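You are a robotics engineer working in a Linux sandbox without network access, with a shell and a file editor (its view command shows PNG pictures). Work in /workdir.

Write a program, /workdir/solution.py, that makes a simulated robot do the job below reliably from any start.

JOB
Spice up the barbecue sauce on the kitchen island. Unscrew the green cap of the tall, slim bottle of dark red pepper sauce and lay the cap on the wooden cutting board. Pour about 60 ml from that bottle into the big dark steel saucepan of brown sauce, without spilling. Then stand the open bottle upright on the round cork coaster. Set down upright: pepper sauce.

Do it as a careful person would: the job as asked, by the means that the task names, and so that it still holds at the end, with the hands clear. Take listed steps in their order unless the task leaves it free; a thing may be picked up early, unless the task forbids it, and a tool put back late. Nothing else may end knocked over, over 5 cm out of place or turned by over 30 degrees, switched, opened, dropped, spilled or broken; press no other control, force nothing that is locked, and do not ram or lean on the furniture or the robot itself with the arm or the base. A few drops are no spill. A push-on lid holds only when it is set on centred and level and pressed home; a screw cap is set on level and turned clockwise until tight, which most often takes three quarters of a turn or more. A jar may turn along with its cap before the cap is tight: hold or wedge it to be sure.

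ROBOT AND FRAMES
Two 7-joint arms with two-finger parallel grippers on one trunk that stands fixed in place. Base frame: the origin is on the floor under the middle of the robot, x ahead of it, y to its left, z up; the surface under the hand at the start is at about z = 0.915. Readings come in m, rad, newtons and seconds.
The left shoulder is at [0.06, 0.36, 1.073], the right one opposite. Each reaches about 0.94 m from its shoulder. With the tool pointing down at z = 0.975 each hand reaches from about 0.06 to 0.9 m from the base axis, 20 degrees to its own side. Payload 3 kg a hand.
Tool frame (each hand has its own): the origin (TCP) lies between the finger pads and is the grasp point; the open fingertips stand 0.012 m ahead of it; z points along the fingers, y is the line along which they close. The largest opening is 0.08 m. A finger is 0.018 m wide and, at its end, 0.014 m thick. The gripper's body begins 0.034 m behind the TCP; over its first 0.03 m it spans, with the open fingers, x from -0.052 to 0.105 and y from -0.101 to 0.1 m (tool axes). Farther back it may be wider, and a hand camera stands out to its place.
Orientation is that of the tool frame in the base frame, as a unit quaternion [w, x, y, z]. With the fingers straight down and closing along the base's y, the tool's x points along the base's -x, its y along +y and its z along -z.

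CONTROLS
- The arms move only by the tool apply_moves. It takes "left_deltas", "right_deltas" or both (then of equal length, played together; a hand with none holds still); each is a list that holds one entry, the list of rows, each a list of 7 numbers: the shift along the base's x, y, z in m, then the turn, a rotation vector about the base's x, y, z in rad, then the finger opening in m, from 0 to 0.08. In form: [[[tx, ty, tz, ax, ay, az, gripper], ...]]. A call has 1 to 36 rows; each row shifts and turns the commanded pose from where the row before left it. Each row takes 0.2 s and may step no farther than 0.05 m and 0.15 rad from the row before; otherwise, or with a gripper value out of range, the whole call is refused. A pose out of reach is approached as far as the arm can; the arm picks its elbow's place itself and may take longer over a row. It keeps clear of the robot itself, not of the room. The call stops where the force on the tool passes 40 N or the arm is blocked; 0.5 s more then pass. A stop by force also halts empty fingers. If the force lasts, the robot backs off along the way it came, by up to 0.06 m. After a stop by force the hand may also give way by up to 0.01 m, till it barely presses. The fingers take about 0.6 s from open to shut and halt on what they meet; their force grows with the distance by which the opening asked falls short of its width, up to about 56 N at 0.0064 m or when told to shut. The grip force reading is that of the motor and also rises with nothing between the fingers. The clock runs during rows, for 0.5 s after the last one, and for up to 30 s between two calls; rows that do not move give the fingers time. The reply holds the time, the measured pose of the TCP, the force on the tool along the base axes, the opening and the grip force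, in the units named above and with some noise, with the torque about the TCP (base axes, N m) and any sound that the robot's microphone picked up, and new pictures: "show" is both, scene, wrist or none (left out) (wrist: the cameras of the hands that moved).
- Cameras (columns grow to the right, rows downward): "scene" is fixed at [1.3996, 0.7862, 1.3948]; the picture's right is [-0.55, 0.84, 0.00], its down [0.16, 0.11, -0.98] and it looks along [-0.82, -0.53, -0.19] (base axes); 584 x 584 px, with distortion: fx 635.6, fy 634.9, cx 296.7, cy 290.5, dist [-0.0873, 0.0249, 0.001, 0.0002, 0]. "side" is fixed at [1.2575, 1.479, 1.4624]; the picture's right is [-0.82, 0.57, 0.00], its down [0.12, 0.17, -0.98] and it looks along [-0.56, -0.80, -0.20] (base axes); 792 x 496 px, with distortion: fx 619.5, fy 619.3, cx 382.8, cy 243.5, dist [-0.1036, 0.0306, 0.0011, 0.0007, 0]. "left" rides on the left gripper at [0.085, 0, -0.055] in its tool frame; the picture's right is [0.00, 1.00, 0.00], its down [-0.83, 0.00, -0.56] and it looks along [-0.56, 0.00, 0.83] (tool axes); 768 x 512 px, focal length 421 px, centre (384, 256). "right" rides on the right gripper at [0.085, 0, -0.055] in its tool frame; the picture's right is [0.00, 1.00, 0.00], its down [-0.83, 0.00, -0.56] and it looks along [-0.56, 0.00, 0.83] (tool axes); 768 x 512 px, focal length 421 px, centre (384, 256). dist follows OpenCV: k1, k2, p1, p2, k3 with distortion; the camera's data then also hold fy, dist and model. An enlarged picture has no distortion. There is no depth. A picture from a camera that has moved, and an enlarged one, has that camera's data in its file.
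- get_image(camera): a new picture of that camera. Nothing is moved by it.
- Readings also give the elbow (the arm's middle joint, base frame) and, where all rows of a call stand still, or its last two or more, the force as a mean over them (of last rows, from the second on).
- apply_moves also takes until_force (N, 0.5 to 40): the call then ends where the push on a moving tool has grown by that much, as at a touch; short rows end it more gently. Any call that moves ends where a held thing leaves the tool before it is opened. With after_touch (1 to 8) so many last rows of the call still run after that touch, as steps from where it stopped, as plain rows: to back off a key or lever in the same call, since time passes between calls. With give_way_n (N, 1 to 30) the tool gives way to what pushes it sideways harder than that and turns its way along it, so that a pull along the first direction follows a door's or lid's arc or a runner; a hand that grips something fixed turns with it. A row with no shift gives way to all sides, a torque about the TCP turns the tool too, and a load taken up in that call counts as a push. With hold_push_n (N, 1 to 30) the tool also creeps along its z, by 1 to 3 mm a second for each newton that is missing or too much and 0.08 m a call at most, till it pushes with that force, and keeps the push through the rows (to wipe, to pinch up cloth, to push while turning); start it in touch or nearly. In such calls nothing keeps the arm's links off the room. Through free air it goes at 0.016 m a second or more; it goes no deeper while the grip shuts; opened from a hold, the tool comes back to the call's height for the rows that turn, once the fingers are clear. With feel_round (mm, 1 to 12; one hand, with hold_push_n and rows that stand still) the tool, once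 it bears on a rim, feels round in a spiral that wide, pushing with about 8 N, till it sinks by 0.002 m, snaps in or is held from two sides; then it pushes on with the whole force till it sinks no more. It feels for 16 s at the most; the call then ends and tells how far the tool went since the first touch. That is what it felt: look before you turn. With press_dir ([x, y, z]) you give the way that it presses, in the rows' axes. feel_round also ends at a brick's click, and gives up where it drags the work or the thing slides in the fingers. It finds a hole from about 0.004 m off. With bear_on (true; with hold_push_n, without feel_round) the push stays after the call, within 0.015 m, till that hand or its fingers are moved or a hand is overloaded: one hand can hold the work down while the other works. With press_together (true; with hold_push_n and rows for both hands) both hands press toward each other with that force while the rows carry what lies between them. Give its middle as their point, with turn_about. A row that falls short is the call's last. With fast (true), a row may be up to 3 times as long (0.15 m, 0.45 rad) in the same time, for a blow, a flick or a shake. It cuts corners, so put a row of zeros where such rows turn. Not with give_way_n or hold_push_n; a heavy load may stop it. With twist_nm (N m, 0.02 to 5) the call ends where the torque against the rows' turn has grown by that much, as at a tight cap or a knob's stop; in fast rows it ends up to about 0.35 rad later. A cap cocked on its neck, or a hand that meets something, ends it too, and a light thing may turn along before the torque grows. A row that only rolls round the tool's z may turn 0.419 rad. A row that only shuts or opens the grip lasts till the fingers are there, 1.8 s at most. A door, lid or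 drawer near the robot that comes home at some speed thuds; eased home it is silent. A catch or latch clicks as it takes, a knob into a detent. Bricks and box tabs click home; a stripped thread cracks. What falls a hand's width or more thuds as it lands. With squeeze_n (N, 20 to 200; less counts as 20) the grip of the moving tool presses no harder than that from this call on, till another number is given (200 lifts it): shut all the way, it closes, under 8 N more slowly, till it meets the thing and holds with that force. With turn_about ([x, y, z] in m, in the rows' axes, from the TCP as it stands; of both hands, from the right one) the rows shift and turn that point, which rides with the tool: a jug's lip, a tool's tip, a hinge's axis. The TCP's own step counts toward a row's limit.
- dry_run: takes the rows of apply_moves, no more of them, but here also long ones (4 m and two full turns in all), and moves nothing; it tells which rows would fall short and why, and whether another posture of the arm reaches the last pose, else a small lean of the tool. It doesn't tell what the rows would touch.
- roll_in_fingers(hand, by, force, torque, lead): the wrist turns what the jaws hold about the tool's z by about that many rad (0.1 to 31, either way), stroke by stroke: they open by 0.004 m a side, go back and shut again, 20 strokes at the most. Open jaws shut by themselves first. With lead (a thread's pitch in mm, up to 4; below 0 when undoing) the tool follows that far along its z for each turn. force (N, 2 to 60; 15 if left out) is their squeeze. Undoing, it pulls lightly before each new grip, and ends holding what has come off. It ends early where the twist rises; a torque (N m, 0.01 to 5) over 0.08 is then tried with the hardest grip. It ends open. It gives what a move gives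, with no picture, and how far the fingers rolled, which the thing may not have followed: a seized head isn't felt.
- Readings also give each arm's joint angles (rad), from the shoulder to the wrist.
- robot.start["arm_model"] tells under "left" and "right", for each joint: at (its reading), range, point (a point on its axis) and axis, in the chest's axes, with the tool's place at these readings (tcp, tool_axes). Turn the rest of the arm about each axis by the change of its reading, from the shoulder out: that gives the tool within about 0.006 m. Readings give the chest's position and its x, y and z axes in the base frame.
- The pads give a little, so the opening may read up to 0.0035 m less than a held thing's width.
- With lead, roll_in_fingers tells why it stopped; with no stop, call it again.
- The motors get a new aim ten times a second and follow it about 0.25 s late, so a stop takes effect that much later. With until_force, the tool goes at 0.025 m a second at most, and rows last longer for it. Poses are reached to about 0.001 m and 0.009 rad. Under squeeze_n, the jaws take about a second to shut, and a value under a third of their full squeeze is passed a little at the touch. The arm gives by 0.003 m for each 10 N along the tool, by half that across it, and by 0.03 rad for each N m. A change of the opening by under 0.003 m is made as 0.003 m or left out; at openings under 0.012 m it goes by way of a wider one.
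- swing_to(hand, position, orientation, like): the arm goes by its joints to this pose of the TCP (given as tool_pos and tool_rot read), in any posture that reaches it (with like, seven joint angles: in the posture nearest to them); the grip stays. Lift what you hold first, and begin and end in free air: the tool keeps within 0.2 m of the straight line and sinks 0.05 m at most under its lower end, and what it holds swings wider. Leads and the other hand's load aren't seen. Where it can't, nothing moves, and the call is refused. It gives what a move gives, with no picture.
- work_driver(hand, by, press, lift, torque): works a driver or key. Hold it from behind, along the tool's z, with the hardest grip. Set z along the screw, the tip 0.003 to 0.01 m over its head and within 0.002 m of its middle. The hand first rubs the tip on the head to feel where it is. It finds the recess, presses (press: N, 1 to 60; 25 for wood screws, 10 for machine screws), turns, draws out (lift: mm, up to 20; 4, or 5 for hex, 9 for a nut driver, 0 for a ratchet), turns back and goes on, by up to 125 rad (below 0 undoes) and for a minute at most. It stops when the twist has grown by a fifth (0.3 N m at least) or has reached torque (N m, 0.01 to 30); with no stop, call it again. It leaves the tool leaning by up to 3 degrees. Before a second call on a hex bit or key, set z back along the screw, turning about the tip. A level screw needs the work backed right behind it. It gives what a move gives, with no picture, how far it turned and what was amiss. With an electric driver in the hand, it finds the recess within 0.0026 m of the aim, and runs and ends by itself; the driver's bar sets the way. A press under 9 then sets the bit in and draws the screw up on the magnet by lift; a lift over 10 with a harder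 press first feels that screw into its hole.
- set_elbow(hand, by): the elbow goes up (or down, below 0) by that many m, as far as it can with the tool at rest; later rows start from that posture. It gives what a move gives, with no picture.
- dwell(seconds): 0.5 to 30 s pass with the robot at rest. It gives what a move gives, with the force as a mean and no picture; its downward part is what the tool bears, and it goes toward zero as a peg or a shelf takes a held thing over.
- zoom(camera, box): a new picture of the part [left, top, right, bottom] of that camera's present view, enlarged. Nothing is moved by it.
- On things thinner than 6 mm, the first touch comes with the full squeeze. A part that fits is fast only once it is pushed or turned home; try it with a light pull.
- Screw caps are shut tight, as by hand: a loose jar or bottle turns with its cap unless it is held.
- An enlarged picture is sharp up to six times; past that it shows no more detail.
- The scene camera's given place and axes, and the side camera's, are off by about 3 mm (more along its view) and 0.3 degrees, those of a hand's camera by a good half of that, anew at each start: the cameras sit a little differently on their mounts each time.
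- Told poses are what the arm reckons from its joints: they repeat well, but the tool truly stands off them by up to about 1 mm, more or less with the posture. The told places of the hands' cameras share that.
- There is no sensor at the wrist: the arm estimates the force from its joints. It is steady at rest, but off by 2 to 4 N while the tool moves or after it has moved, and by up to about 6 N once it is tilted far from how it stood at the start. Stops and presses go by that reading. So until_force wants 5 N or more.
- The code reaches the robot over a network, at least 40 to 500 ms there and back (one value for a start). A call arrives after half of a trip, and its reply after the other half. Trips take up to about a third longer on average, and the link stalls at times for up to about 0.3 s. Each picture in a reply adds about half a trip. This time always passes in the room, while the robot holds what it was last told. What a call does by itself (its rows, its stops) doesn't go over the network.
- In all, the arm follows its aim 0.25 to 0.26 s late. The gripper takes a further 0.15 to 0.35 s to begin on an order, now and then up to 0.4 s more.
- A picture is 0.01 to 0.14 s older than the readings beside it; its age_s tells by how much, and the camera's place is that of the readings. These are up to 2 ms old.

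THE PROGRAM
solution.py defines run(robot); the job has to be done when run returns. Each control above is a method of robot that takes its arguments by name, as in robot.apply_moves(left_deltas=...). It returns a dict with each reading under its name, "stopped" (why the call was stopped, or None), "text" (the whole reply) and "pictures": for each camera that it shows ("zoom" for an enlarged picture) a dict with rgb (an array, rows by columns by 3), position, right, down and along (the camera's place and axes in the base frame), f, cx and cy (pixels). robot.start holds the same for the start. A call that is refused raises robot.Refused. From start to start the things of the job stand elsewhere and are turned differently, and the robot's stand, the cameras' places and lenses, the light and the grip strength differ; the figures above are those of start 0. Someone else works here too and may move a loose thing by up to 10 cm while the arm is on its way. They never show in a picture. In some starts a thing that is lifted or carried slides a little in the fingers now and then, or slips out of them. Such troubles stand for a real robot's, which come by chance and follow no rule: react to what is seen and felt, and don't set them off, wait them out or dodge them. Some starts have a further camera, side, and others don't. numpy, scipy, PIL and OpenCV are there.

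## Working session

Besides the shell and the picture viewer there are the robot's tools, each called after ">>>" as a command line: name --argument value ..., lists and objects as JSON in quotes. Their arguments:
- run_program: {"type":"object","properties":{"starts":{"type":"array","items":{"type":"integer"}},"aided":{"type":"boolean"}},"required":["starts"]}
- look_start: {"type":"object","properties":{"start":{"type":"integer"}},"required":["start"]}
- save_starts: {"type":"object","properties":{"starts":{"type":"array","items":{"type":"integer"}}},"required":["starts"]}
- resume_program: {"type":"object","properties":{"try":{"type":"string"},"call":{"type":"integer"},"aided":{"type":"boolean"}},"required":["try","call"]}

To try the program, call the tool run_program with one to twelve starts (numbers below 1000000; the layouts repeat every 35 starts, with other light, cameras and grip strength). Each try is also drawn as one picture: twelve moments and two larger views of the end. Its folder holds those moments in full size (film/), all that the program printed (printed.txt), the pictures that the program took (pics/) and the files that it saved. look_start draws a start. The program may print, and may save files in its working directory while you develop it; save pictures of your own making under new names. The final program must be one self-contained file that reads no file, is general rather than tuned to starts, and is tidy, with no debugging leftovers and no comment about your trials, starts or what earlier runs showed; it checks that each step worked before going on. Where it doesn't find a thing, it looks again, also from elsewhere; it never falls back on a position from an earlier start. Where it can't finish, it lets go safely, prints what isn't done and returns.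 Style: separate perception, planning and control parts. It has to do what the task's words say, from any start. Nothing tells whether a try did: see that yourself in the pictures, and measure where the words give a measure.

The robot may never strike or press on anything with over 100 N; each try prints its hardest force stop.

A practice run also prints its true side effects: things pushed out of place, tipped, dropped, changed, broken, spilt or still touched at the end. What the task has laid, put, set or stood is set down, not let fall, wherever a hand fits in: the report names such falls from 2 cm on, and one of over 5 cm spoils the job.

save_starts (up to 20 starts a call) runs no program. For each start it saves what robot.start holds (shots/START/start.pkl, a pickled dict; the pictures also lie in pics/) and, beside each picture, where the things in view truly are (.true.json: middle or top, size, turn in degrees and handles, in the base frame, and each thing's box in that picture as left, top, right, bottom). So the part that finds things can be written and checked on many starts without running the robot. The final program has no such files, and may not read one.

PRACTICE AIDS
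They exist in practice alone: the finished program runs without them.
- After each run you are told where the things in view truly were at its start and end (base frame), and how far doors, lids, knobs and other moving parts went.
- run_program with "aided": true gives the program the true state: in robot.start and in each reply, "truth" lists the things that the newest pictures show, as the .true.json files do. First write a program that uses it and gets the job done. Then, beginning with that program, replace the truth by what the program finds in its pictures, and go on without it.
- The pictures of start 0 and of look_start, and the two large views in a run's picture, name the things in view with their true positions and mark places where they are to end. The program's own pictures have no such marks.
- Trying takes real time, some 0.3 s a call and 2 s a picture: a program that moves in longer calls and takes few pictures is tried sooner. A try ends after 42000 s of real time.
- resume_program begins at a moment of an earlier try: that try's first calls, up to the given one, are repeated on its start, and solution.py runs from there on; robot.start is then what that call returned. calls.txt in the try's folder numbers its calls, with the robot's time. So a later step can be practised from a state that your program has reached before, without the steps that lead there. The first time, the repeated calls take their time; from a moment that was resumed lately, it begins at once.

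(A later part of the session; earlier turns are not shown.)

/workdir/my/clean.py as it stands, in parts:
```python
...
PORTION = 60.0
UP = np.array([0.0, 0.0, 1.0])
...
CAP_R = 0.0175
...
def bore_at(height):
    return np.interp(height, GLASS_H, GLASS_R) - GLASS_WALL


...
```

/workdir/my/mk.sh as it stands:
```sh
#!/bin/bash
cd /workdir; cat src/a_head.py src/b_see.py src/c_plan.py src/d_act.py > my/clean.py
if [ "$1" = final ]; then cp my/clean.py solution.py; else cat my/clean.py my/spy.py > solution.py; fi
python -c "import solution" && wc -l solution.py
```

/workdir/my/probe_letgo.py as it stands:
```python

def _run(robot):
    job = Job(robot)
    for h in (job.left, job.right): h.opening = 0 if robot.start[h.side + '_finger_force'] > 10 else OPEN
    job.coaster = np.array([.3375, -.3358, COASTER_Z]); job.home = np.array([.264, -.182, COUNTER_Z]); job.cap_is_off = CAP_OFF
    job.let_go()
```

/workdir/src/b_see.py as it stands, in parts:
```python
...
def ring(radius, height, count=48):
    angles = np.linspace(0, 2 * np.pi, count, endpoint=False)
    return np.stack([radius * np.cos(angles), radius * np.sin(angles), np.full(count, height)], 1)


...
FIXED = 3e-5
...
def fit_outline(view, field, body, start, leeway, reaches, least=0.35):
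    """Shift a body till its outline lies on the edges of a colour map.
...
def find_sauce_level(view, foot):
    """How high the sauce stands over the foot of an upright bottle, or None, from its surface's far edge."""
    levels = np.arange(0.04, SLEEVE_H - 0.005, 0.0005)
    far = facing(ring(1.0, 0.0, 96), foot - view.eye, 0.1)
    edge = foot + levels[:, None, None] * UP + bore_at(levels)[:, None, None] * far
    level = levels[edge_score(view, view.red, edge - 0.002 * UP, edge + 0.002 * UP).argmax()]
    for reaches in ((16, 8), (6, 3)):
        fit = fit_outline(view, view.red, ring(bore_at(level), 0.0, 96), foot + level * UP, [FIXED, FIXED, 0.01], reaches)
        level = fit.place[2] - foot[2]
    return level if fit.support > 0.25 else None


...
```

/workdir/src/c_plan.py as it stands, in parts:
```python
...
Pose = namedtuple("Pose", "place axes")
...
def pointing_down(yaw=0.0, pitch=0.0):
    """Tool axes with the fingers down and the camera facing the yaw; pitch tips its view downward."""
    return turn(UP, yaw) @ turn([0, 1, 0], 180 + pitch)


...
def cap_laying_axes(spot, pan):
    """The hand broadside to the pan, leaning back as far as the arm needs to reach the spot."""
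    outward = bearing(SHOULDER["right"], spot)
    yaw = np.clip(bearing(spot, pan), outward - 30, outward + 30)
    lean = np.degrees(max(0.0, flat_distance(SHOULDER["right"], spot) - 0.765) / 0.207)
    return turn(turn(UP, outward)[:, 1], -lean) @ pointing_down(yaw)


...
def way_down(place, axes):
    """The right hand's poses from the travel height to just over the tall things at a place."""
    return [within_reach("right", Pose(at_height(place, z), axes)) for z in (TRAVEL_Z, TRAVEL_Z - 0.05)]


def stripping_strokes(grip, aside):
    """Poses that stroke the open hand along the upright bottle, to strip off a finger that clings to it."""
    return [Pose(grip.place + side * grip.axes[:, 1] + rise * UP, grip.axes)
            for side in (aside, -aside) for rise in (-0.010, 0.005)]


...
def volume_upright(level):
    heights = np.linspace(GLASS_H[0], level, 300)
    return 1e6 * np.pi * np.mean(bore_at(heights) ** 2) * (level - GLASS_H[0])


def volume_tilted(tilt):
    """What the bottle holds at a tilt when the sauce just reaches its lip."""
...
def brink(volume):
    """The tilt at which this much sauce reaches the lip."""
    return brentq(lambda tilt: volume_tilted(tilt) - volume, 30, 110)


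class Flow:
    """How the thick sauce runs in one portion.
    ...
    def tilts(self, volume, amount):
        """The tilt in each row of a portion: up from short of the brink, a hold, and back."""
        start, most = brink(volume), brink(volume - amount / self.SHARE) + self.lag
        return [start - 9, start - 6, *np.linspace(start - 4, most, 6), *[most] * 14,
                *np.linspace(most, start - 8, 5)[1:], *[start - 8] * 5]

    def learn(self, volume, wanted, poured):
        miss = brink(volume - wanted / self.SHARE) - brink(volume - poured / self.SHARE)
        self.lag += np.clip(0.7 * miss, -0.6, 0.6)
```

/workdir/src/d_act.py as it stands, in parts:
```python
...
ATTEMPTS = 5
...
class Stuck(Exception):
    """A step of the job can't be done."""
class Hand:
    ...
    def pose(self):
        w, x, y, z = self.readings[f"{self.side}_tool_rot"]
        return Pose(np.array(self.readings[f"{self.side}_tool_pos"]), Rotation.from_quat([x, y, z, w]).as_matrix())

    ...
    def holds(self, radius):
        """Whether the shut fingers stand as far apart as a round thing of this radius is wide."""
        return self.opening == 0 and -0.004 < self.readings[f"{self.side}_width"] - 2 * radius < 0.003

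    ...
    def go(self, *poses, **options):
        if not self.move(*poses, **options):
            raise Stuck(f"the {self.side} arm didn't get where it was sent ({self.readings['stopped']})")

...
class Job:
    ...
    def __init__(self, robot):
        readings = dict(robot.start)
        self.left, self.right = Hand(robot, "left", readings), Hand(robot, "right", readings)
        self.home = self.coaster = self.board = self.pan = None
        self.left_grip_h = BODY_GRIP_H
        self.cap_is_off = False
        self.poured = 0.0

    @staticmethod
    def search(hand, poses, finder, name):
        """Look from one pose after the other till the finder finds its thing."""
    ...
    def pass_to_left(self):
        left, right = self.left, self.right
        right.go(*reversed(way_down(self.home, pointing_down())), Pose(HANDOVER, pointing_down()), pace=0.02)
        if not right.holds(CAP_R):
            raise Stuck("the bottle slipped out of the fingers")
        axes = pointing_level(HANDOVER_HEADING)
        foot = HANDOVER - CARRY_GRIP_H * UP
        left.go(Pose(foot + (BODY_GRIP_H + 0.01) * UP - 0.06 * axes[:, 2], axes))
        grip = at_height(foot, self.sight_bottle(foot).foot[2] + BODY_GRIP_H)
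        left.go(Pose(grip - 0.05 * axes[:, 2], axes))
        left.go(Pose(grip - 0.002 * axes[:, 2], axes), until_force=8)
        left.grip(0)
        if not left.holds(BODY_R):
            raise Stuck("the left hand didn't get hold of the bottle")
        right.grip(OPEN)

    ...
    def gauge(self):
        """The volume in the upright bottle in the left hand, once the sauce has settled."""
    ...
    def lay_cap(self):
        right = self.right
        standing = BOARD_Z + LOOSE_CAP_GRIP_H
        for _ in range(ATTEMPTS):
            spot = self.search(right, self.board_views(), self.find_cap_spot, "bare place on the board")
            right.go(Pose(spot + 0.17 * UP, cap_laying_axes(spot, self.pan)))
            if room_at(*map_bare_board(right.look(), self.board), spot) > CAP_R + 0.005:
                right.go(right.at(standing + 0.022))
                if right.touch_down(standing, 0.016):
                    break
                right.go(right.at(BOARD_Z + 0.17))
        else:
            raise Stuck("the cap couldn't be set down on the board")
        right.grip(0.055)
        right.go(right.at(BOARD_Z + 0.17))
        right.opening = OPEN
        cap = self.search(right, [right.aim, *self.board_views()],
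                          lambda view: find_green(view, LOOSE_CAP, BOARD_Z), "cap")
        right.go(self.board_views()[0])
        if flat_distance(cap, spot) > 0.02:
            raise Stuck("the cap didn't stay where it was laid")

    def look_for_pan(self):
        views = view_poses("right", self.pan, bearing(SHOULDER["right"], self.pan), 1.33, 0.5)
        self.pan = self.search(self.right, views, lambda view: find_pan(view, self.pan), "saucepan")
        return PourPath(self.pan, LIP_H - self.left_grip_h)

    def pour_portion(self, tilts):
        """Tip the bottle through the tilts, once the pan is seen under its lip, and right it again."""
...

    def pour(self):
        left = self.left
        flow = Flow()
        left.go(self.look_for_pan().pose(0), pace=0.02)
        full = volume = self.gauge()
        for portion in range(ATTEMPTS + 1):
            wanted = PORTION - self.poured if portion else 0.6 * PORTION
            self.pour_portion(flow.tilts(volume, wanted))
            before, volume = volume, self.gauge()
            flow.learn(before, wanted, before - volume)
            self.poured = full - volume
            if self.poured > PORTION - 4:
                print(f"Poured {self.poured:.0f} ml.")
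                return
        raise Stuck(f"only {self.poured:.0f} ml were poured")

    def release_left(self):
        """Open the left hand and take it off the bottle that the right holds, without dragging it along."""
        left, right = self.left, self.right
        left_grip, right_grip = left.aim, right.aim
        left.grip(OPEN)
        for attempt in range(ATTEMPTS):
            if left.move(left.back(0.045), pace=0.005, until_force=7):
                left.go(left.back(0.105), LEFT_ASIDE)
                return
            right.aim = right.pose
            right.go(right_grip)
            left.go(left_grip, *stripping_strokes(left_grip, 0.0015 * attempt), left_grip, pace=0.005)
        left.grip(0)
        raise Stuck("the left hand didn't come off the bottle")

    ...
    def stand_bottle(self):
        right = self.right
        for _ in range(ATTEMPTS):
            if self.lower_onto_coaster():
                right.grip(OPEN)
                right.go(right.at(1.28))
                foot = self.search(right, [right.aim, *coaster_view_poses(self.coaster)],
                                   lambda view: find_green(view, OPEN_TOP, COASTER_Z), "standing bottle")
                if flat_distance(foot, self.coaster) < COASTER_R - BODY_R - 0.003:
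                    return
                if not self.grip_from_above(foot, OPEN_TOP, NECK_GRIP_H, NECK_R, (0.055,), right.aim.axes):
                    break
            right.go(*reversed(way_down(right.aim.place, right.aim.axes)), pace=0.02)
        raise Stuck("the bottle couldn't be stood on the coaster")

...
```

```bash
cd /workdir && python - <<'E'
s=open('src/c_plan.py').read()
s=s.replace('''def stripping_strokes(''','''def way_up(pose):
    """The right hand's poses from a pose up to the travel height."""
    return [over for over in reversed(way_down(*pose)) if over.place[2] > pose.place[2]]


def stripping_strokes(''')
open('src/c_plan.py','w').write(s)
s=open('src/d_act.py').read()
s=s.replace("*reversed(way_down(self.home, pointing_down()))","*way_up(right.aim)")
s=s.replace("*reversed(way_down(right.aim.place, right.aim.axes))","*way_up(right.aim)")
s=s.replace("""            right.go(Pose(spot + 0.17 * UP, cap_laying_axes(spot, self.pan)))
""","""            right.go(Pose(spot + 0.17 * UP, cap_laying_axes(spot, self.pan)))
            if not right.holds(CAP_R):
                raise Stuck("the cap slipped out of the fingers")
""")
open('src/d_act.py','w').write(s)
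E
grep -n "way_up\|way_down" src/d_act.py
python - <<'E'
import glob,re,numpy as np
n=0
for run in sorted(glob.glob('/workdir/runs/0[01]*/log.txt')):
    L=open(run).read().split('\n')
    P=[np.array(eval(re.search(r'bottle (\[.*?\])',l).group(1))) for l in L if ' pic' in l and ('survey' in l or 'lift_bottle' in l) and 'bottle [' in l]
    if P:
        n+=1
        if np.ptp(np.array(P),axis=0).max()>.002: print(run,P[0],P[-1])
    for l in L:
        if 'MOVED' in l: print(run,l)
print(n)
E
my/mk.sh; (echo "CAP_OFF=False"; cat my/probe_letgo.py) >> solution.py
```

```text
161:        right.go(*way_up(right.aim), Pose(HANDOVER, pointing_down()), pace=0.02)
326:        right.go(*way_down(self.coaster, axes), Pose(self.coaster + hover, axes), pace=0.02)
349:            right.go(*way_up(right.aim), pace=0.02)
355:        right.go(*way_up(right.aim), *way_down(place, axes), pace=0.02)
/workdir/runs/010_start0/log.txt [ 0.255 -0.039  1.041] [ 0.255 -0.042  1.166]
/workdir/runs/010_start0/log.txt !!! MOVED empty ramekin [0.532, -0.004, 0.941] [0.676, 0.065, 0.941]
/workdir/runs/010_start0/log.txt !!! MOVED empty ramekin [0.676, 0.065, 0.941] [0.532, -0.004, 0.941]
/workdir/runs/010_start0/log.txt !!! MOVED empty ramekin [0.532, -0.004, 0.941] [0.676, 0.065, 0.941]
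/workdir/runs/010_start0/log.txt !!! MOVED empty ramekin [0.676, 0.065, 0.941] [0.532, -0.004, 0.941]
/workdir/runs/010_start0/log.txt !!! MOVED empty ramekin [0.532, -0.004, 0.941] [0.676, 0.065, 0.941]
/workdir/runs/010_start0/log.txt !!! MOVED empty ramekin [0.676, 0.065, 0.941] [0.532, -0.004, 0.941]
/workdir/runs/010_start0/log.txt !!! MOVED empty ramekin [0.532, -0.004, 0.941] [0.676, 0.065, 0.941]
/workdir/runs/010_start0/log.txt !!! MOVED empty ramekin [0.676, 0.065, 0.941] [0.532, -0.004, 0.941]
/workdir/runs/010_start0/log.txt !!! MOVED empty ramekin [0.532, -0.004, 0.941] [0.676, 0.065, 0.941]
/workdir/runs/010_start0/log.txt !!! MOVED empty ramekin [0.676, 0.065, 0.941] [0.532, -0.004, 0.941]
/workdir/runs/010_start0/log.txt !!! MOVED empty ramekin [0.532, -0.004, 0.941] [0.676, 0.065, 0.941]
/workdir/runs/010_start0/log.txt !!! MOVED empty ramekin [0.676, 0.065, 0.941] [0.532, -0.004, 0.941]
/workdir/runs/010_start0/log.txt !!! MOVED empty ramekin [0.532, -0.004, 0.941] [0.676, 0.065, 0.941]
/workdir/runs/010_start0/log.txt !!! MOVED empty ramekin [0.676, 0.065, 0.941] [0.532, -0.004, 0.941]
/workdir/runs/010_start0/log.txt !!! MOVED empty ramekin [0.532, -0.004, 0.941] [0.676, 0.065, 0.941]
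/workdir/runs/010_start0/log.txt !!! MOVED empty ramekin [0.676, 0.065, 0.941] [0.532, -0.004, 0.941]
/workdir/runs/010_start0/log.txt !!! MOVED empty ramekin [0.532, -0.004, 0.941] [0.676, 0.065, 0.941]
/workdir/runs/010_start0/log.txt !!! MOVED empty ramekin [0.676, 0.065, 0.941] [0.532, -0.004, 0.941]
/workdir/runs/010_start0/log.txt !!! MOVED empty ramekin [0.532, -0.004, 0.941] [0.676, 0.065, 0.941]
/workdir/runs/010_start0/log.txt !!! MOVED empty ramekin [0.676, 0.065, 0.941] [0.532, -0.004, 0.941]
/workdir/runs/010_start0/log.txt !!! MOVED empty ramekin [0.532, -0.004, 0.941] [0.676, 0.065, 0.941]
/workdir/runs/010_start0/log.txt !!! MOVED empty ramekin [0.676, 0.065, 0.941] [0.532, -0.004, 0.941]
/workdir/runs/010_start0/log.txt !!! MOVED empty ramekin [0.532, -0.004, 0.941] [0.676, 0.065, 0.941]
/workdir/runs/010_start0/log.txt !!! MOVED empty ramekin [0.676, 0.065, 0.941] [0.532, -0.004, 0.941]
/workdir/runs/010_start0/log.txt !!! MOVED empty ramekin [0.532, -0.004, 0.941] [0.676, 0.065, 0.941]
/workdir/runs/010_start0/log.txt !!! MOVED whiskey bottle [0.363, -0.037, 1.025] [0.363, -0.04, 1.025]
/workdir/runs/010_start0/log.txt !!! MOVED empty ramekin [0.676, 0.065, 0.941] [0.532, -0.004, 0.941]
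/workdir/runs/010_start0/log.txt !!! MOVED lid [0.363, -0.037, 1.127] [0.363, -0.04, 1.127]
/workdir/runs/010_start0/log.txt !!! MOVED empty ramekin [0.532, -0.004, 0.941] [0.676, 0.065, 0.941]
/workdir/runs/010_start0/log.txt !!! MOVED empty ramekin [0.676, 0.065, 0.941] [0.532, -0.004, 0.941]
/workdir/runs/010_start0/log.txt !!! MOVED empty ramekin [0.532, -0.004, 0.941] [0.676, 0.065, 0.941]
/workdir/runs/010_start0/log.txt !!! MOVED empty ramekin [0.676, 0.065, 0.941] [0.532, -0.004, 0.941]
/workdir/runs/010_start0/log.txt !!! MOVED empty ramekin [0.532, -0.004, 0.941] [0.676, 0.065, 0.941]
/workdir/runs/010_start0/log.txt !!! MOVED empty ramekin [0.676, 0.065, 0.941] [0.532, -0.004, 0.941]
/workdir/runs/010_start0/log.txt !!! MOVED empty ramekin [0.532, -0.004, 0.941] [0.676, 0.065, 0.941]
/workdir/runs/010_start0/log.txt !!! MOVED empty ramekin [0.676, 0.065, 0.941] [0.532, -0.004, 0.941]
/workdir/runs/010_start0/log.txt !!! MOVED empty ramekin [0.532, -0.004, 0.941] [0.676, 0.065, 0.941]
/workdir/runs/010_start1/log.txt [ 0.524 -0.158  1.041] [ 0.524 -0.158  1.166]
/workdir/runs/010_start1/log.txt !!! MOVED empty ramekin [0.782, 0.046, 0.941] [0.926, 0.115, 0.941]
/workdir/runs/010_start1/log.txt !!! MOVED empty ramekin [0.926, 0.115, 0.941] [0.782, 0.046, 0.941]
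/workdir/runs/010_start1/log.txt !!! MOVED empty ramekin [0.782, 0.046, 0.941] [0.926, 0.115, 0.941]
/workdir/runs/010_start1/log.txt !!! MOVED empty ramekin [0.926, 0.115, 0.941] [0.782, 0.046, 0.941]
/workdir/runs/010_start1/log.txt !!! MOVED empty ramekin [0.782, 0.046, 0.941] [0.926, 0.115, 0.941]
/workdir/runs/010_start1/log.txt !!! MOVED empty ramekin [0.926, 0.115, 0.941] [0.782, 0.046, 0.941]
/workdir/runs/010_start1/log.txt !!! MOVED empty ramekin [0.782, 0.046, 0.941] [0.926, 0.115, 0.941]
/workdir/runs/010_start1/log.txt !!! MOVED empty ramekin [0.926, 0.115, 0.941] [0.782, 0.046, 0.941]
/workdir/runs/010_start1/log.txt !!! MOVED empty ramekin [0.782, 0.046, 0.941] [0.926, 0.115, 0.941]
/workdir/runs/010_start1/log.txt !!! MOVED empty ramekin [0.926, 0.115, 0.941] [0.782, 0.046, 0.941]
/workdir/runs/010_start1/log.txt !!! MOVED empty ramekin [0.782, 0.046, 0.941] [0.926, 0.115, 0.941]
/workdir/runs/010_start1/log.txt !!! MOVED empty ramekin [0.926, 0.115, 0.941] [0.782, 0.046, 0.941]
/workdir/runs/010_start1/log.txt !!! MOVED empty ramekin [0.782, 0.046, 0.941] [0.926, 0.115, 0.941]
/workdir/runs/010_start2/log.txt [ 0.245 -0.166  1.041] [ 0.244 -0.167  1.167]
/workdir/runs/010_start2/log.txt !!! MOVED empty ramekin [0.532, -0.004, 0.941] [0.676, 0.065, 0.941]
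/workdir/runs/010_start2/log.txt !!! MOVED empty ramekin [0.676, 0.065, 0.941] [0.532, -0.004, 0.941]
/workdir/runs/010_start2/log.txt !!! MOVED empty ramekin [0.532, -0.004, 0.941] [0.676, 0.065, 0.941]
/workdir/runs/010_start2/log.txt !!! MOVED empty ramekin [0.676, 0.065, 0.941] [0.532, -0.004, 0.941]
/workdir/runs/010_start2/log.txt !!! MOVED empty ramekin [0.532, -0.004, 0.941] [0.676, 0.065, 0.941]
/workdir/runs/010_start2/log.txt !!! MOVED empty ramekin [0.676, 0.065, 0.941] [0.532, -0.004, 0.941]
/workdir/runs/010_start2/log.txt !!! MOVED empty ramekin [0.532, -0.004, 0.941] [0.676, 0.065, 0.941]
/workdir/runs/010_start2/log.txt !!! MOVED empty ramekin [0.676, 0.065, 0.941] [0.532, -0.004, 0.941]
/workdir/runs/010_start2/log.txt !!! MOVED empty ramekin [0.532, -0.004, 0.941] [0.676, 0.065, 0.941]
/workdir/runs/010_start2/log.txt !!! MOVED empty ramekin [0.676, 0.065, 0.941] [0.532, -0.004, 0.941]
/workdir/runs/010_start2/log.txt !!! MOVED empty ramekin [0.532, -0.004, 0.941] [0.676, 0.065, 0.941]
/workdir/runs/010_start2/log.txt !!! MOVED empty ramekin [0.676, 0.065, 0.941] [0.532, -0.004, 0.941]
/workdir/runs/010_start2/log.txt !!! MOVED empty ramekin [0.532, -0.004, 0.941] [0.676, 0.065, 0.941]
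/workdir/runs/010_start2/log.txt !!! MOVED empty ramekin [0.676, 0.065, 0.941] [0.532, -0.004, 0.941]
/workdir/runs/010_start2/log.txt !!! MOVED empty ramekin [0.532, -0.004, 0.941] [0.676, 0.065, 0.941]
/workdir/runs/010_start2/log.txt !!! MOVED empty ramekin [0.676, 0.065, 0.941] [0.532, -0.004, 0.941]
/workdir/runs/010_start2/log.txt !!! MOVED empty ramekin [0.532, -0.004, 0.941] [0.676, 0.065, 0.941]
/workdir/runs/010_start2/log.txt !!! MOVED empty ramekin [0.676, 0.065, 0.941] [0.532, -0.004, 0.941]
/workdir/runs/010_start2/log.txt !!! MOVED empty ramekin [0.532, -0.004, 0.941] [0.676, 0.065, 0.941]
/workdir/runs/010_start2/log.txt !!! MOVED empty ramekin [0.676, 0.065, 0.941] [0.532, -0.004, 0.941]
/workdir/runs/010_start2/log.txt !!! MOVED empty ramekin [0.532, -0.004, 0.941] [0.676, 0.065, 0.941]
/workdir/runs/010_start2/log.txt !!! MOVED empty ramekin [0.676, 0.065, 0.941] [0.532, -0.004, 0.941]
/workdir/runs/010_start2/log.txt !!! MOVED empty ramekin [0.532, -0.004, 0.941] [0.676, 0.065, 0.941]
/workdir/runs/010_start2/log.txt !!! MOVED empty ramekin [0.676, 0.065, 0.941] [0.532, -0.004, 0.941]
/workdir/runs/010_start2/log.txt !!! MOVED empty ramekin [0.532, -0.004, 0.941] [0.676, 0.065, 0.941]
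/workdir/runs/010_start2/log.txt !!! MOVED empty ramekin [0.676, 0.065, 0.941] [0.532, -0.004, 0.941]
/workdir/runs/010_start2/log.txt !!! MOVED empty ramekin [0.532, -0.004, 0.941] [0.676, 0.065, 0.941]
/workdir/runs/010_start2/log.txt !!! MOVED empty ramekin [0.676, 0.065, 0.941] [0.532, -0.004, 0.941]
/workdir/runs/010_start4/log.txt !!! MOVED empty ramekin [0.532, -0.004, 0.941] [0.676, 0.065, 0.941]
/workdir/runs/010_start4/log.txt !!! MOVED empty ramekin [0.676, 0.065, 0.941] [0.532, -0.004, 0.941]
/workdir/runs/010_start4/log.txt !!! MOVED empty ramekin [0.532, -0.004, 0.941] [0.676, 0.065, 0.941]
/workdir/runs/010_start4/log.txt !!! MOVED empty ramekin [0.676, 0.065, 0.941] [0.532, -0.004, 0.941]
/workdir/runs/010_start4/log.txt !!! MOVED empty ramekin [0.532, -0.004, 0.941] [0.676, 0.065, 0.941]
/workdir/runs/010_start4/log.txt !!! MOVED empty ramekin [0.676, 0.065, 0.941] [0.532, -0.004, 0.941]
/workdir/runs/010_start4/log.txt !!! MOVED empty ramekin [0.532, -0.004, 0.941] [0.676, 0.065, 0.941]
/workdir/runs/010_start4/log.txt !!! MOVED empty ramekin [0.676, 0.065, 0.941] [0.532, -0.004, 0.941]
/workdir/runs/010_start4/log.txt !!! MOVED empty ramekin [0.532, -0.004, 0.941] [0.676, 0.065, 0.941]
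/workdir/runs/010_start4/log.txt !!! MOVED empty ramekin [0.676, 0.065, 0.941] [0.532, -0.004, 0.941]
/workdir/runs/010_start4/log.txt !!! MOVED empty ramekin [0.532, -0.004, 0.941] [0.676, 0.065, 0.941]
/workdir/runs/010_start4/log.txt !!! MOVED empty ramekin [0.676, 0.065, 0.941] [0.532, -0.004, 0.941]
/workdir/runs/010_start4/log.txt !!! MOVED empty ramekin [0.532, -0.004, 0.941] [0.676, 0.065, 0.941]
/workdir/runs/010_start4/log.txt !!! MOVED empty ramekin [0.676, 0.065, 0.941] [0.532, -0.004, 0.941]
/workdir/runs/010_start4/log.txt !!! MOVED empty ramekin [0.532, -0.004, 0.941] [0.676, 0.065, 0.941]
/workdir/runs/010_start4/log.txt !!! MOVED empty ramekin [0.676, 0.065, 0.941] [0.532, -0.004, 0.941]
/workdir/runs/010_start4/log.txt !!! MOVED empty ramekin [0.532, -0.004, 0.941] [0.676, 0.065, 0.941]
/workdir/runs/010_start4/log.txt !!! MOVED empty ramekin [0.676, 0.065, 0.941] [0.532, -0.004, 0.941]
/workdir/runs/010_start4/log.txt !!! MOVED empty ramekin [0.532, -0.004, 0.941] [0.676, 0.065, 0.941]
/workdir/runs/010_start4/log.txt !!! MOVED empty ramekin [0.676, 0.065, 0.941] [0.532, -0.004, 0.941]
/workdir/runs/010_start4/log.txt !!! MOVED empty ramekin [0.532, -0.004, 0.941] [0.676, 0.065, 0.941]
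/workdir/runs/010_start4/log.txt !!! MOVED empty ramekin [0.676, 0.065, 0.941] [0.532, -0.004, 0.941]
/workdir/runs/010_start5/log.txt [0.256 0.044 1.041] [0.257 0.043 1.167]
/workdir/runs/010_start5/log.txt !!! MOVED empty ramekin [0.532, 0.046, 0.941] [0.676, 0.115, 0.941]
/workdir/runs/010_start5/log.txt !!! MOVED empty ramekin [0.676, 0.115, 0.941] [0.532, 0.046, 0.941]
/workdir/runs/010_start5/log.txt !!! MOVED empty ramekin [0.532, 0.046, 0.941] [0.676, 0.115, 0.941]
/workdir/runs/010_start5/log.txt !!! MOVED empty ramekin [0.676, 0.115, 0.941] [0.532, 0.046, 0.941]
/workdir/runs/010_start5/log.txt !!! MOVED empty ramekin [0.532, 0.046, 0.941] [0.676, 0.115, 0.941]
/workdir/runs/010_start5/log.txt !!! MOVED empty ramekin [0.676, 0.115, 0.941] [0.532, 0.046, 0.941]
/workdir/runs/010_start5/log.txt !!! MOVED empty ramekin [0.532, 0.046, 0.941] [0.676, 0.115, 0.941]
/workdir/runs/010_start5/log.txt !!! MOVED empty ramekin [0.676, 0.115, 0.941] [0.532, 0.046, 0.941]
/workdir/runs/010_start5/log.txt !!! MOVED empty ramekin [0.532, 0.046, 0.941] [0.676, 0.115, 0.941]
/workdir/runs/010_start5/log.txt !!! MOVED empty ramekin [0.676, 0.115, 0.941] [0.532, 0.046, 0.941]
/workdir/runs/010_start5/log.txt !!! MOVED empty ramekin [0.532, 0.046, 0.941] [0.676, 0.115, 0.941]
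/workdir/runs/010_start5/log.txt !!! MOVED empty ramekin [0.676, 0.115, 0.941] [0.532, 0.046, 0.941]
/workdir/runs/010_start5/log.txt !!! MOVED empty ramekin [0.532, 0.046, 0.941] [0.676, 0.115, 0.941]
/workdir/runs/010_start5/log.txt !!! MOVED empty ramekin [0.676, 0.115, 0.941] [0.532, 0.046, 0.941]
/workdir/runs/010_start5/log.txt !!! MOVED empty ramekin [0.532, 0.046, 0.941] [0.676, 0.115, 0.941]
/workdir/runs/010_start5/log.txt !!! MOVED empty ramekin [0.676, 0.115, 0.941] [0.532, 0.046, 0.941]
/workdir/runs/010_start5/log.txt !!! MOVED empty ramekin [0.532, 0.046, 0.941] [0.676, 0.115, 0.941]
/workdir/runs/010_start5/log.txt !!! MOVED empty ramekin [0.676, 0.115, 0.941] [0.532, 0.046, 0.941]
/workdir/runs/010_start5/log.txt !!! MOVED empty ramekin [0.532, 0.046, 0.941] [0.676, 0.115, 0.941]
/workdir/runs/010_start5/log.txt !!! MOVED empty ramekin [0.676, 0.115, 0.941] [0.532, 0.046, 0.941]
/workdir/runs/010_start5/log.txt !!! MOVED empty ramekin [0.532, 0.046, 0.941] [0.676, 0.115, 0.941]
/workdir/runs/010_start5/log.txt !!! MOVED empty ramekin [0.676, 0.115, 0.941] [0.532, 0.046, 0.941]
/workdir/runs/010_start5/log.txt !!! MOVED empty ramekin [0.532, 0.046, 0.941] [0.676, 0.115, 0.941]
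/workdir/runs/010_start5/log.txt !!! MOVED empty ramekin [0.676, 0.115, 0.941] [0.532, 0.046, 0.941]
/workdir/runs/010_start5/log.txt !!! MOVED empty ramekin [0.532, 0.046, 0.941] [0.676, 0.115, 0.941]
/workdir/runs/010_start5/log.txt !!! MOVED empty ramekin [0.676, 0.115, 0.941] [0.532, 0.046, 0.941]
/workdir/runs/010_start5/log.txt !!! MOVED empty ramekin [0.532, 0.046, 0.941] [0.676, 0.115, 0.941]
/workdir/runs/010_start5/log.txt !!! MOVED empty ramekin [0.676, 0.115, 0.941] [0.532, 0.046, 0.941]
/workdir/runs/010_start5/log.txt !!! MOVED empty ramekin [0.532, 0.046, 0.941] [0.676, 0.115, 0.941]
/workdir/runs/010_start5/log.txt !!! MOVED empty ramekin [0.676, 0.115, 0.941] [0.532, 0.046, 0.941]
/workdir/runs/010_start5/log.txt !!! MOVED empty ramekin [0.532, 0.046, 0.941] [0.676, 0.115, 0.941]
/workdir/runs/010_start5/log.txt !!! MOVED empty ramekin [0.676, 0.115, 0.941] [0.532, 0.046, 0.941]
/workdir/runs/010_start5/log.txt !!! MOVED empty ramekin [0.532, 0.046, 0.941] [0.676, 0.115, 0.941]
/workdir/runs/010_start5/log.txt !!! MOVED empty ramekin [0.676, 0.115, 0.941] [0.532, 0.046, 0.941]
/workdir/runs/010_start5/log.txt !!! MOVED empty ramekin [0.532, 0.046, 0.941] [0.676, 0.115, 0.941]
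/workdir/runs/010_start5/log.txt !!! MOVED empty ramekin [0.676, 0.115, 0.941] [0.532, 0.046, 0.941]
/workdir/runs/010_start5/log.txt !!! MOVED empty ramekin [0.532, 0.046, 0.941] [0.676, 0.115, 0.941]
/workdir/runs/010_start5/log.txt !!! MOVED empty ramekin [0.676, 0.115, 0.941] [0.532, 0.046, 0.941]
/workdir/runs/010_start5/log.txt !!! MOVED empty ramekin [0.532, 0.046, 0.941] [0.676, 0.115, 0.941]
/workdir/runs/010_start5/log.txt !!! MOVED empty ramekin [0.676, 0.115, 0.941] [0.532, 0.046, 0.941]
/workdir/runs/010_start5/log.txt !!! MOVED empty ramekin [0.532, 0.046, 0.941] [0.676, 0.115, 0.941]
/workdir/runs/010_start5/log.txt !!! MOVED empty ramekin [0.676, 0.115, 0.941] [0.532, 0.046, 0.941]
/workdir/runs/010_start5/log.txt !!! MOVED empty ramekin [0.532, 0.046, 0.941] [0.676, 0.115, 0.941]
/workdir/runs/010_start5/log.txt !!! MOVED empty ramekin [0.676, 0.115, 0.941] [0.532, 0.046, 0.941]
/workdir/runs/010_start5/log.txt !!! MOVED empty ramekin [0.532, 0.046, 0.941] [0.676, 0.115, 0.941]
/workdir/runs/010_start5/log.txt !!! MOVED empty ramekin [0.676, 0.115, 0.941] [0.532, 0.046, 0.941]
/workdir/runs/010_start5/log.txt !!! MOVED empty ramekin [0.532, 0.046, 0.941] [0.676, 0.115, 0.941]
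/workdir/runs/010_start5/log.txt !!! MOVED empty ramekin [0.676, 0.115, 0.941] [0.532, 0.046, 0.941]
/workdir/runs/010_start5/log.txt !!! MOVED empty ramekin [0.532, 0.046, 0.941] [0.676, 0.115, 0.941]
/workdir/runs/010_start5/log.txt !!! MOVED empty ramekin [0.676, 0.115, 0.941] [0.532, 0.046, 0.941]
/workdir/runs/010_start5/log.txt !!! MOVED empty ramekin [0.532, 0.046, 0.941] [0.676, 0.115, 0.941]
/workdir/runs/010_start5/log.txt !!! MOVED empty ramekin [0.676, 0.115, 0.941] [0.532, 0.046, 0.941]
/workdir/runs/010_start5/log.txt !!! MOVED empty ramekin [0.532, 0.046, 0.941] [0.676, 0.115, 0.941]
/workdir/runs/010_start5/log.txt !!! MOVED empty ramekin [0.676, 0.115, 0.941] [0.532, 0.046, 0.941]
/workdir/runs/010_start5/log.txt !!! MOVED empty ramekin [0.532, 0.046, 0.941] [0.676, 0.115, 0.941]
/workdir/runs/010_start5/log.txt !!! MOVED empty ramekin [0.676, 0.115, 0.941] [0.532, 0.046, 0.941]
/workdir/runs/010_start5/log.txt !!! MOVED empty ramekin [0.532, 0.046, 0.941] [0.676, 0.115, 0.941]
/workdir/runs/010_start5/log.txt !!! MOVED empty ramekin [0.676, 0.115, 0.941] [0.532, 0.046, 0.941]
/workdir/runs/010_start5/log.txt !!! MOVED empty ramekin [0.532, 0.046, 0.941] [0.676, 0.115, 0.941]
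/workdir/runs/010_start5/log.txt !!! MOVED empty ramekin [0.676, 0.115, 0.941] [0.532, 0.046, 0.941]
/workdir/runs/010_start5/log.txt !!! MOVED empty ramekin [0.532, 0.046, 0.941] [0.676, 0.115, 0.941]
/workdir/runs/010_start5/log.txt !!! MOVED empty ramekin [0.676, 0.115, 0.941] [0.532, 0.046, 0.941]
/workdir/runs/010_start5/log.txt !!! MOVED empty ramekin [0.532, 0.046, 0.941] [0.676, 0.115, 0.941]
/workdir/runs/010_start5/log.txt !!! MOVED empty ramekin [0.676, 0.115, 0.941] [0.532, 0.046, 0.941]
/workdir/runs/010_start5/log.txt !!! MOVED empty ramekin [0.532, 0.046, 0.941] [0.676, 0.115, 0.941]
/workdir/runs/010_start5/log.txt !!! MOVED empty ramekin [0.676, 0.115, 0.941] [0.532, 0.046, 0.941]
/workdir/runs/010_start5/log.txt !!! MOVED empty ramekin [0.532, 0.046, 0.941] [0.676, 0.115, 0.941]
/workdir/runs/010_start5/log.txt !!! MOVED empty ramekin [0.676, 0.115, 0.941] [0.532, 0.046, 0.941]
/workdir/runs/010_start5/log.txt !!! MOVED empty ramekin [0.532, 0.046, 0.941] [0.676, 0.115, 0.941]
/workdir/runs/010_start5/log.txt !!! MOVED empty ramekin [0.676, 0.115, 0.941] [0.532, 0.046, 0.941]
/workdir/runs/010_start5/log.txt !!! MOVED empty ramekin [0.532, 0.046, 0.941] [0.676, 0.115, 0.941]
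/workdir/runs/010_start5/log.txt !!! MOVED empty ramekin [0.676, 0.115, 0.941] [0.532, 0.046, 0.941]
/workdir/runs/010_start5/log.txt !!! MOVED empty ramekin [0.532, 0.046, 0.941] [0.676, 0.115, 0.941]
/workdir/runs/010_start5/log.txt !!! MOVED empty ramekin [0.676, 0.115, 0.941] [0.532, 0.046, 0.941]
/workdir/runs/010_start5/log.txt !!! MOVED empty ramekin [0.532, 0.046, 0.941] [0.676, 0.115, 0.941]
/workdir/runs/010_start5/log.txt !!! MOVED empty ramekin [0.676, 0.115, 0.941] [0.532, 0.046, 0.941]
/workdir/runs/010_start5/log.txt !!! MOVED empty ramekin [0.532, 0.046, 0.941] [0.676, 0.115, 0.941]
/workdir/runs/010_start5/log.txt !!! MOVED empty ramekin [0.676, 0.115, 0.941] [0.532, 0.046, 0.941]
/workdir/runs/010_start5/log.txt !!! MOVED empty ramekin [0.532, 0.046, 0.941] [0.676, 0.115, 0.941]
/workdir/runs/010_start5/log.txt !!! MOVED empty ramekin [0.676, 0.115, 0.941] [0.532, 0.046, 0.941]
/workdir/runs/010_start5/log.txt !!! MOVED empty ramekin [0.532, 0.046, 0.941] [0.676, 0.115, 0.941]
/workdir/runs/010_start5/log.txt !!! MOVED empty ramekin [0.676, 0.115, 0.941] [0.532, 0.046, 0.941]
/workdir/runs/010_start5/log.txt !!! MOVED empty ramekin [0.532, 0.046, 0.941] [0.676, 0.115, 0.941]
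/workdir/runs/010_start5/log.txt !!! MOVED empty ramekin [0.676, 0.115, 0.941] [0.532, 0.046, 0.941]
/workdir/runs/010_start6/log.txt [ 0.275 -0.149  1.041] [ 0.275 -0.149  1.167]
/workdir/runs/010_start6/log.txt !!! MOVED empty ramekin [0.532, 0.046, 0.941] [0.676, 0.115, 0.941]
/workdir/runs/010_start6/log.txt !!! MOVED empty ramekin [0.676, 0.115, 0.941] [0.532, 0.046, 0.941]
/workdir/runs/010_start6/log.txt !!! MOVED empty ramekin [0.532, 0.046, 0.941] [0.676, 0.115, 0.941]
/workdir/runs/010_start6/log.txt !!! MOVED empty ramekin [0.676, 0.115, 0.941] [0.532, 0.046, 0.941]
/workdir/runs/010_start6/log.txt !!! MOVED empty ramekin [0.532, 0.046, 0.941] [0.676, 0.115, 0.941]
/workdir/runs/010_start6/log.txt !!! MOVED empty ramekin [0.676, 0.115, 0.941] [0.532, 0.046, 0.941]
/workdir/runs/010_start6/log.txt !!! MOVED empty ramekin [0.532, 0.046, 0.941] [0.676, 0.115, 0.941]
/workdir/runs/010_start6/log.txt !!! MOVED empty ramekin [0.676, 0.115, 0.941] [0.532, 0.046, 0.941]
/workdir/runs/010_start6/log.txt !!! MOVED empty ramekin [0.532, 0.046, 0.941] [0.676, 0.115, 0.941]
/workdir/runs/010_start6/log.txt !!! MOVED empty ramekin [0.676, 0.115, 0.941] [0.532, 0.046, 0.941]
/workdir/runs/010_start6/log.txt !!! MOVED empty ramekin [0.532, 0.046, 0.941] [0.676, 0.115, 0.941]
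/workdir/runs/010_start6/log.txt !!! MOVED empty ramekin [0.676, 0.115, 0.941] [0.532, 0.046, 0.941]
/workdir/runs/010_start6/log.txt !!! MOVED empty ramekin [0.532, 0.046, 0.941] [0.676, 0.115, 0.941]
/workdir/runs/010_start6/log.txt !!! MOVED empty ramekin [0.676, 0.115, 0.941] [0.532, 0.046, 0.941]
/workdir/runs/010_start6/log.txt !!! MOVED empty ramekin [0.532, 0.046, 0.941] [0.676, 0.115, 0.941]
/workdir/runs/010_start6/log.txt !!! MOVED empty ramekin [0.676, 0.115, 0.941] [0.532, 0.046, 0.941]
/workdir/runs/010_start6/log.txt !!! MOVED empty ramekin [0.532, 0.046, 0.941] [0.676, 0.115, 0.941]
/workdir/runs/010_start6/log.txt !!! MOVED empty ramekin [0.676, 0.115, 0.941] [0.532, 0.046, 0.941]
/workdir/runs/010_start6/log.txt !!! MOVED empty ramekin [0.532, 0.046, 0.941] [0.676, 0.115, 0.941]
/workdir/runs/010_start6/log.txt !!! MOVED empty ramekin [0.676, 0.115, 0.941] [0.532, 0.046, 0.941]
/workdir/runs/010_start6/log.txt !!! MOVED empty ramekin [0.532, 0.046, 0.941] [0.676, 0.115, 0.941]
/workdir/runs/010_start6/log.txt !!! MOVED empty ramekin [0.676, 0.115, 0.941] [0.532, 0.046, 0.941]
/workdir/runs/010_start6/log.txt !!! MOVED empty ramekin [0.532, 0.046, 0.941] [0.676, 0.115, 0.941]
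/workdir/runs/010_start6/log.txt !!! MOVED empty ramekin [0.676, 0.115, 0.941] [0.532, 0.046, 0.941]
/workdir/runs/010_start6/log.txt !!! MOVED empty ramekin [0.532, 0.046, 0.941] [0.676, 0.115, 0.941]
/workdir/runs/010_start6/log.txt !!! MOVED empty ramekin [0.676, 0.115, 0.941] [0.532, 0.046, 0.941]
/workdir/runs/010_start6/log.txt !!! MOVED empty ramekin [0.532, 0.046, 0.941] [0.676, 0.115, 0.941]
/workdir/runs/014_start4144/log.txt !!! MOVED whiskey bottle [0.363, -0.037, 1.025] [0.337, -0.056, 1.025]
/workdir/runs/014_start4144/log.txt !!! MOVED glass measuring jug [0.411, -0.16, 0.978] [0.41, -0.164, 0.978]
46
1014 solution.py
```

>>> resume_program --try "014_start4144" --call 28 --aided true

```text
start 4144: the program ran to its end; ended at 82 s after 15 calls; force stops 0; side effects: none; picture: runs/024_start4144/film.png
truly, at the start (base frame, m): pepper sauce bottle middle [0.264, -0.182, 1.041], turned 104.0 degrees; wooden cutting board middle [0.438, 0.299, 0.926], turned 90.0 degrees; steel saucepan middle [0.353, 0.333, 1.011], turned -169.0 degrees; cork coaster middle [0.339, -0.333, 0.919], turned -16.0 degrees; lid middle [0.363, -0.037, 1.127], turned 94.0 degrees; banded bunch of collard greens middle [0.413, -0.539, 1.115], turned 90.0 degrees; lid middle [0.264, -0.182, 1.156], turned 104.0 degrees; whiskey bottle middle [0.363, -0.037, 1.025], turned 94.0 degrees; cookbook middle [0.488, -0.363, 1.052], turned 93.0 degrees; first chapters of the cookbook middle [0.496, -0.362, 1.046], turned to 0.0 degrees (shut 0.0, open 165.0); cookbook cover middle [0.501, -0.361, 1.047], turned to 0.0 degrees (shut 0.0, open 175.0); glass measuring jug middle [0.411, -0.16, 0.978], turned 95.0 degrees; tomato middle [0.541, 0.121,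 0.97]; empty ramekin middle [0.532, -0.004, 0.941], turned 90.0 degrees; wooden spoon middle [0.426, 0.143, 0.944], turned -157.0 degrees; pig-shaped vase middle [0.387, -0.56, 1.03], turned 128.0 degrees
truly, at the end (base frame, m): pepper sauce bottle middle [0.267, -0.182, 1.041], turned 103.0 degrees; wooden cutting board middle [0.438, 0.299, 0.926], turned 90.0 degrees; steel saucepan middle [0.353, 0.333, 1.011], turned -169.0 degrees; cork coaster middle [0.339, -0.333, 0.919], turned -16.0 degrees; lid middle [0.267, -0.182, 1.156], turned 103.0 degrees; lid middle [0.363, -0.037, 1.127], turned 94.0 degrees; whiskey bottle middle [0.363, -0.037, 1.025], turned 94.0 degrees; red spatula middle [0.478, 0.49, 0.944], turned 180.0 degrees; glass measuring jug middle [0.411, -0.16, 0.978], turned 95.0 degrees; teaspoon middle [0.641, 0.307, 0.955], turned -124.0 degrees; cookbook middle [0.488, -0.363, 1.052], turned 93.0 degrees; mustard ramekin middle [0.656, 0.327, 0.941], turned 90.0 degrees; first chapters of the cookbook middle [0.496, -0.362, 1.046], turned to 0.0 degrees (shut 0.0, open 165.0); cookbook cover middle [0.501, -0.361, 1.047], turned to 0.0 degrees (shut 0.0, open 175.0); banded bunch of collard greens middle [0.413, -0.539, 1.115], turned 90.0 degrees; tomato middle [0.541, 0.121, 0.97]
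truly, parts that move: first chapters of the cookbook turns from 0 (shut) to 165 (open) degrees: 0 at the start, 0 to 0 on the way, 0 at the end; cookbook cover turns from 0 (shut) to 175 (open) degrees: 0 at the start, 0 to 0 on the way, 0 at the end
```

```bash
cd /workdir && python - <<'E'
s=open('src/d_act.py').read()
s=s.replace("        self.poured = 0.0\n","")
old=s[s.index("    def pour(self):"):s.index("    def release_left(self):")]
new='''    def pour(self):
        """Pour a good half of the measure, and then what is still missing by the gauge."""
        flow = Flow()
        self.left.go(self.look_for_pan().pose(0), pace=0.02)
        full = volume = self.gauge()
        wanted = 0.6 * PORTION
        for _ in range(ATTEMPTS + 1):
            self.pour_portion(flow.tilts(volume, wanted))
            before, volume = volume, self.gauge()
            flow.learn(before, wanted, before - volume)
            wanted = PORTION - (full - volume)
            if wanted < 4:
                print(f"Poured {full - volume:.0f} ml.")
                return
        raise Stuck(f"only {full - volume:.0f} ml were poured")

'''
s=s.replace(old,new)
open('src/d_act.py','w').write(s)
s=open('src/c_plan.py').read()
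s=s.replace('''    return brentq(lambda tilt: volume_tilted(tilt) - volume, 30, 110)''','''    tilts = np.arange(100, 30, -0.25)
    return float(np.interp(volume, [volume_tilted(tilt) for tilt in tilts], tilts))''') if False else s
open('src/c_plan.py','w').write(s)
E
my/mk.sh final; awk 'length>120{print FILENAME": "FNR": "length}' solution.py
python - <<'E'
import ast,re,sys
sys.path.insert(0,'/workdir')
src=open('/workdir/solution.py').read(); t=ast.parse(src)
names=set()
for n in ast.walk(t):
    if isinstance(n,(ast.FunctionDef,ast.ClassDef)): names.add(n.name)
    elif isinstance(n,ast.Name) and isinstance(n.ctx,ast.Store): names.add(n.id)
    elif isinstance(n,ast.Attribute) and isinstance(n.ctx,ast.Store): names.add(n.attr)
    elif isinstance(n,ast.alias): names.add(n.asname or n.name)
print('once:',[n for n in names if len(re.findall(r'\b'+n+r'\b',src))<2])
import solution as S, numpy as np
print([round(S.volume_tilted(t),1) for t in (30,50,70,80,85,88,89.9,95,110)], S.volume_upright(.176), S.volume_upright(.04))
E
python my/rep.py 'runs/014*' | cut -c1-220; grep -n -B3 -A3 '^# ====' solution.py | head -70
```

```text
955 solution.py
solution.py: 228: 122
once: []
[np.float64(411.8), np.float64(407.9), np.float64(397.3), np.float64(326.8), np.float64(208.3), np.float64(127.1), np.float64(79.3), np.float64(2.8), np.float64(0.0)] 373.39701545969365 87.02839968974442
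014_start32 V0 261 ['36/36', '14/24', '8/10'] None [] maxtilt 1.0 ['END bottle-coaster [  1.   4. 130.] tilt 0 cap-board [-118. -133.   26.] tilt 0']    Poured 58 ml.
014_start33 V0 281 ['32/36', '25/28'] None [] maxtilt 0.0 ['END bottle-coaster [  1.  -2. 130.] tilt 0 cap-board [-109. -136.   26.] tilt 0']    Poured 56 ml.
014_start34 V0 300 ['40/36', '19/20'] None ['8:green'] maxtilt 1.0 ['END bottle-coaster [  1.   0. 130.] tilt 0 cap-board [-112. -134.   26.] tilt 0']    Poured 60 ml.
014_start1036 V0 358 ['38/36', '25/22'] None ['8:green'] maxtilt 1.0 ['END bottle-coaster [ -2.  -2. 130.] tilt 0 cap-board [-108. -131.   26.] tilt 0']    Poured 64 ml.
014_start2071 V0 350 ['40/36', '18/20'] None [] maxtilt 1.0 ['END bottle-coaster [  2.  -3. 130.] tilt 0 cap-board [-108. -132.   26.] tilt 0']    Poured 58 ml.
014_start3108 V0 289 ['35/36', '22/25'] None [] maxtilt 1.0 ['END bottle-coaster [ -2.   1. 130.] tilt 0 cap-board [-109. -132.   26.] tilt 0']    Poured 57 ml.
014_start4144 V0 355 ['37/36', '24/23'] None [] maxtilt 0.0 ['END bottle-coaster [156. 246.  25.] tilt 90 cap-board [-113. -135.   26.] tilt 0'] 
    ['#77 pass_to_right:topped in row 4 (left hand): the force on the tool passed its lim'] ['!!! MOVED whiskey bottle [0.363, -0.037, 1.025] [0.337, -0.056, 1.025]', '!!! MOVED glass measuring jug [0.411, -0.16, 0.978] 
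Stopped: the left arm didn't get where it was sent (stopped in row 4 (left hand): the force on the tool passed its limit at 47 N (the readings are from after the stop); the commanded pose is now the measured one). Not do
014_start5180 V0 316 ['43/36', '14/17'] None ['8:green'] maxtilt 1.0 ['END bottle-coaster [ -2.  -1. 130.] tilt 0 cap-board [-110. -134.   26.] tilt 0']    Poured 57 ml.
014_start6217 V0 290 ['38/36', '25/22'] None ['12:green'] maxtilt 0.0 ['END bottle-coaster [ -1.  -1. 130.] tilt 0 cap-board [-111. -130.   26.] tilt 0']    Poured 63 ml.
014_start7250 V0 304 ['35/36', '24/25'] None [] maxtilt 0.0 ['END bottle-coaster [  2.   2. 130.] tilt 0 cap-board [-116. -131.   26.] tilt 0']    Poured 59 ml.
14-from scipy.signal import fftconvolve
15-from scipy.spatial.transform import Rotation
16-
17:# ======================================================================================
18-# What is known of the job and its things
19:# ======================================================================================
20-
21-PORTION = 60.0
22-UP = np.array([0.0, 0.0, 1.0])
--
63-    return np.interp(height, GLASS_H, GLASS_R) - GLASS_WALL
64-
65-
66:# ======================================================================================
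67-# Perception
68:# ======================================================================================
69-
70-class View:
71-    """A hand camera's picture, its colour maps, and the way between pixels and places."""
--
369-    return plan.places[bare], room[bare]
370-
371-
372:# ======================================================================================
373-# Planning
374:# ======================================================================================
375-
376-Pose = namedtuple("Pose", "place axes")
377-
--
555-        self.lag += np.clip(0.7 * miss, -0.6, 0.6)
556-
557-
558:# ======================================================================================
559-# Control
560:# ======================================================================================
561-
562-OPEN = 0.08
563-ATTEMPTS = 5
```

```bash
cd /workdir && python - <<'E'
s=open('src/c_plan.py').read()
s=s.replace('''    return brentq(lambda tilt: volume_tilted(tilt) - volume, 30, 110)''','''    volume = np.clip(volume, volume_tilted(95), volume_tilted(50))
    return brentq(lambda tilt: volume_tilted(tilt) - volume, 30, 110)''')
open('src/c_plan.py','w').write(s)
s=open('src/b_see.py').read()
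s=s.replace('''        fit = fit_outline(view, view.red, ring(bore_at(level), 0.0, 96), foot + level * UP, [FIXED, FIXED, 0.01], reaches)
''','''        surface = ring(bore_at(level), 0.0, 96)
        fit = fit_outline(view, view.red, surface, foot + level * UP, [FIXED, FIXED, 0.01], reaches)
''')
open('src/b_see.py','w').write(s)
E
my/mk.sh final; cp solution.py my/final_a.py; python my/rep.py 'runs/01[1234]*' 2>/dev/null | grep -o 'V0 [0-9]*' | cut -c4- | sort -n | tr '\n' ' '
```

```text
957 solution.py
0 0 0 0 0 0 0 0 0 0 261 263 265 267 271 281 289 290 291 291 300 300 304 316 319 319 332 335 340 344 345 345 345 349 350 350 355 357 358 362 
```

```bash
cd /workdir
cmp solution.py my/final_a.py && grep -c -i "truth\|pickle\|open(" solution.py
```

```text
0
```

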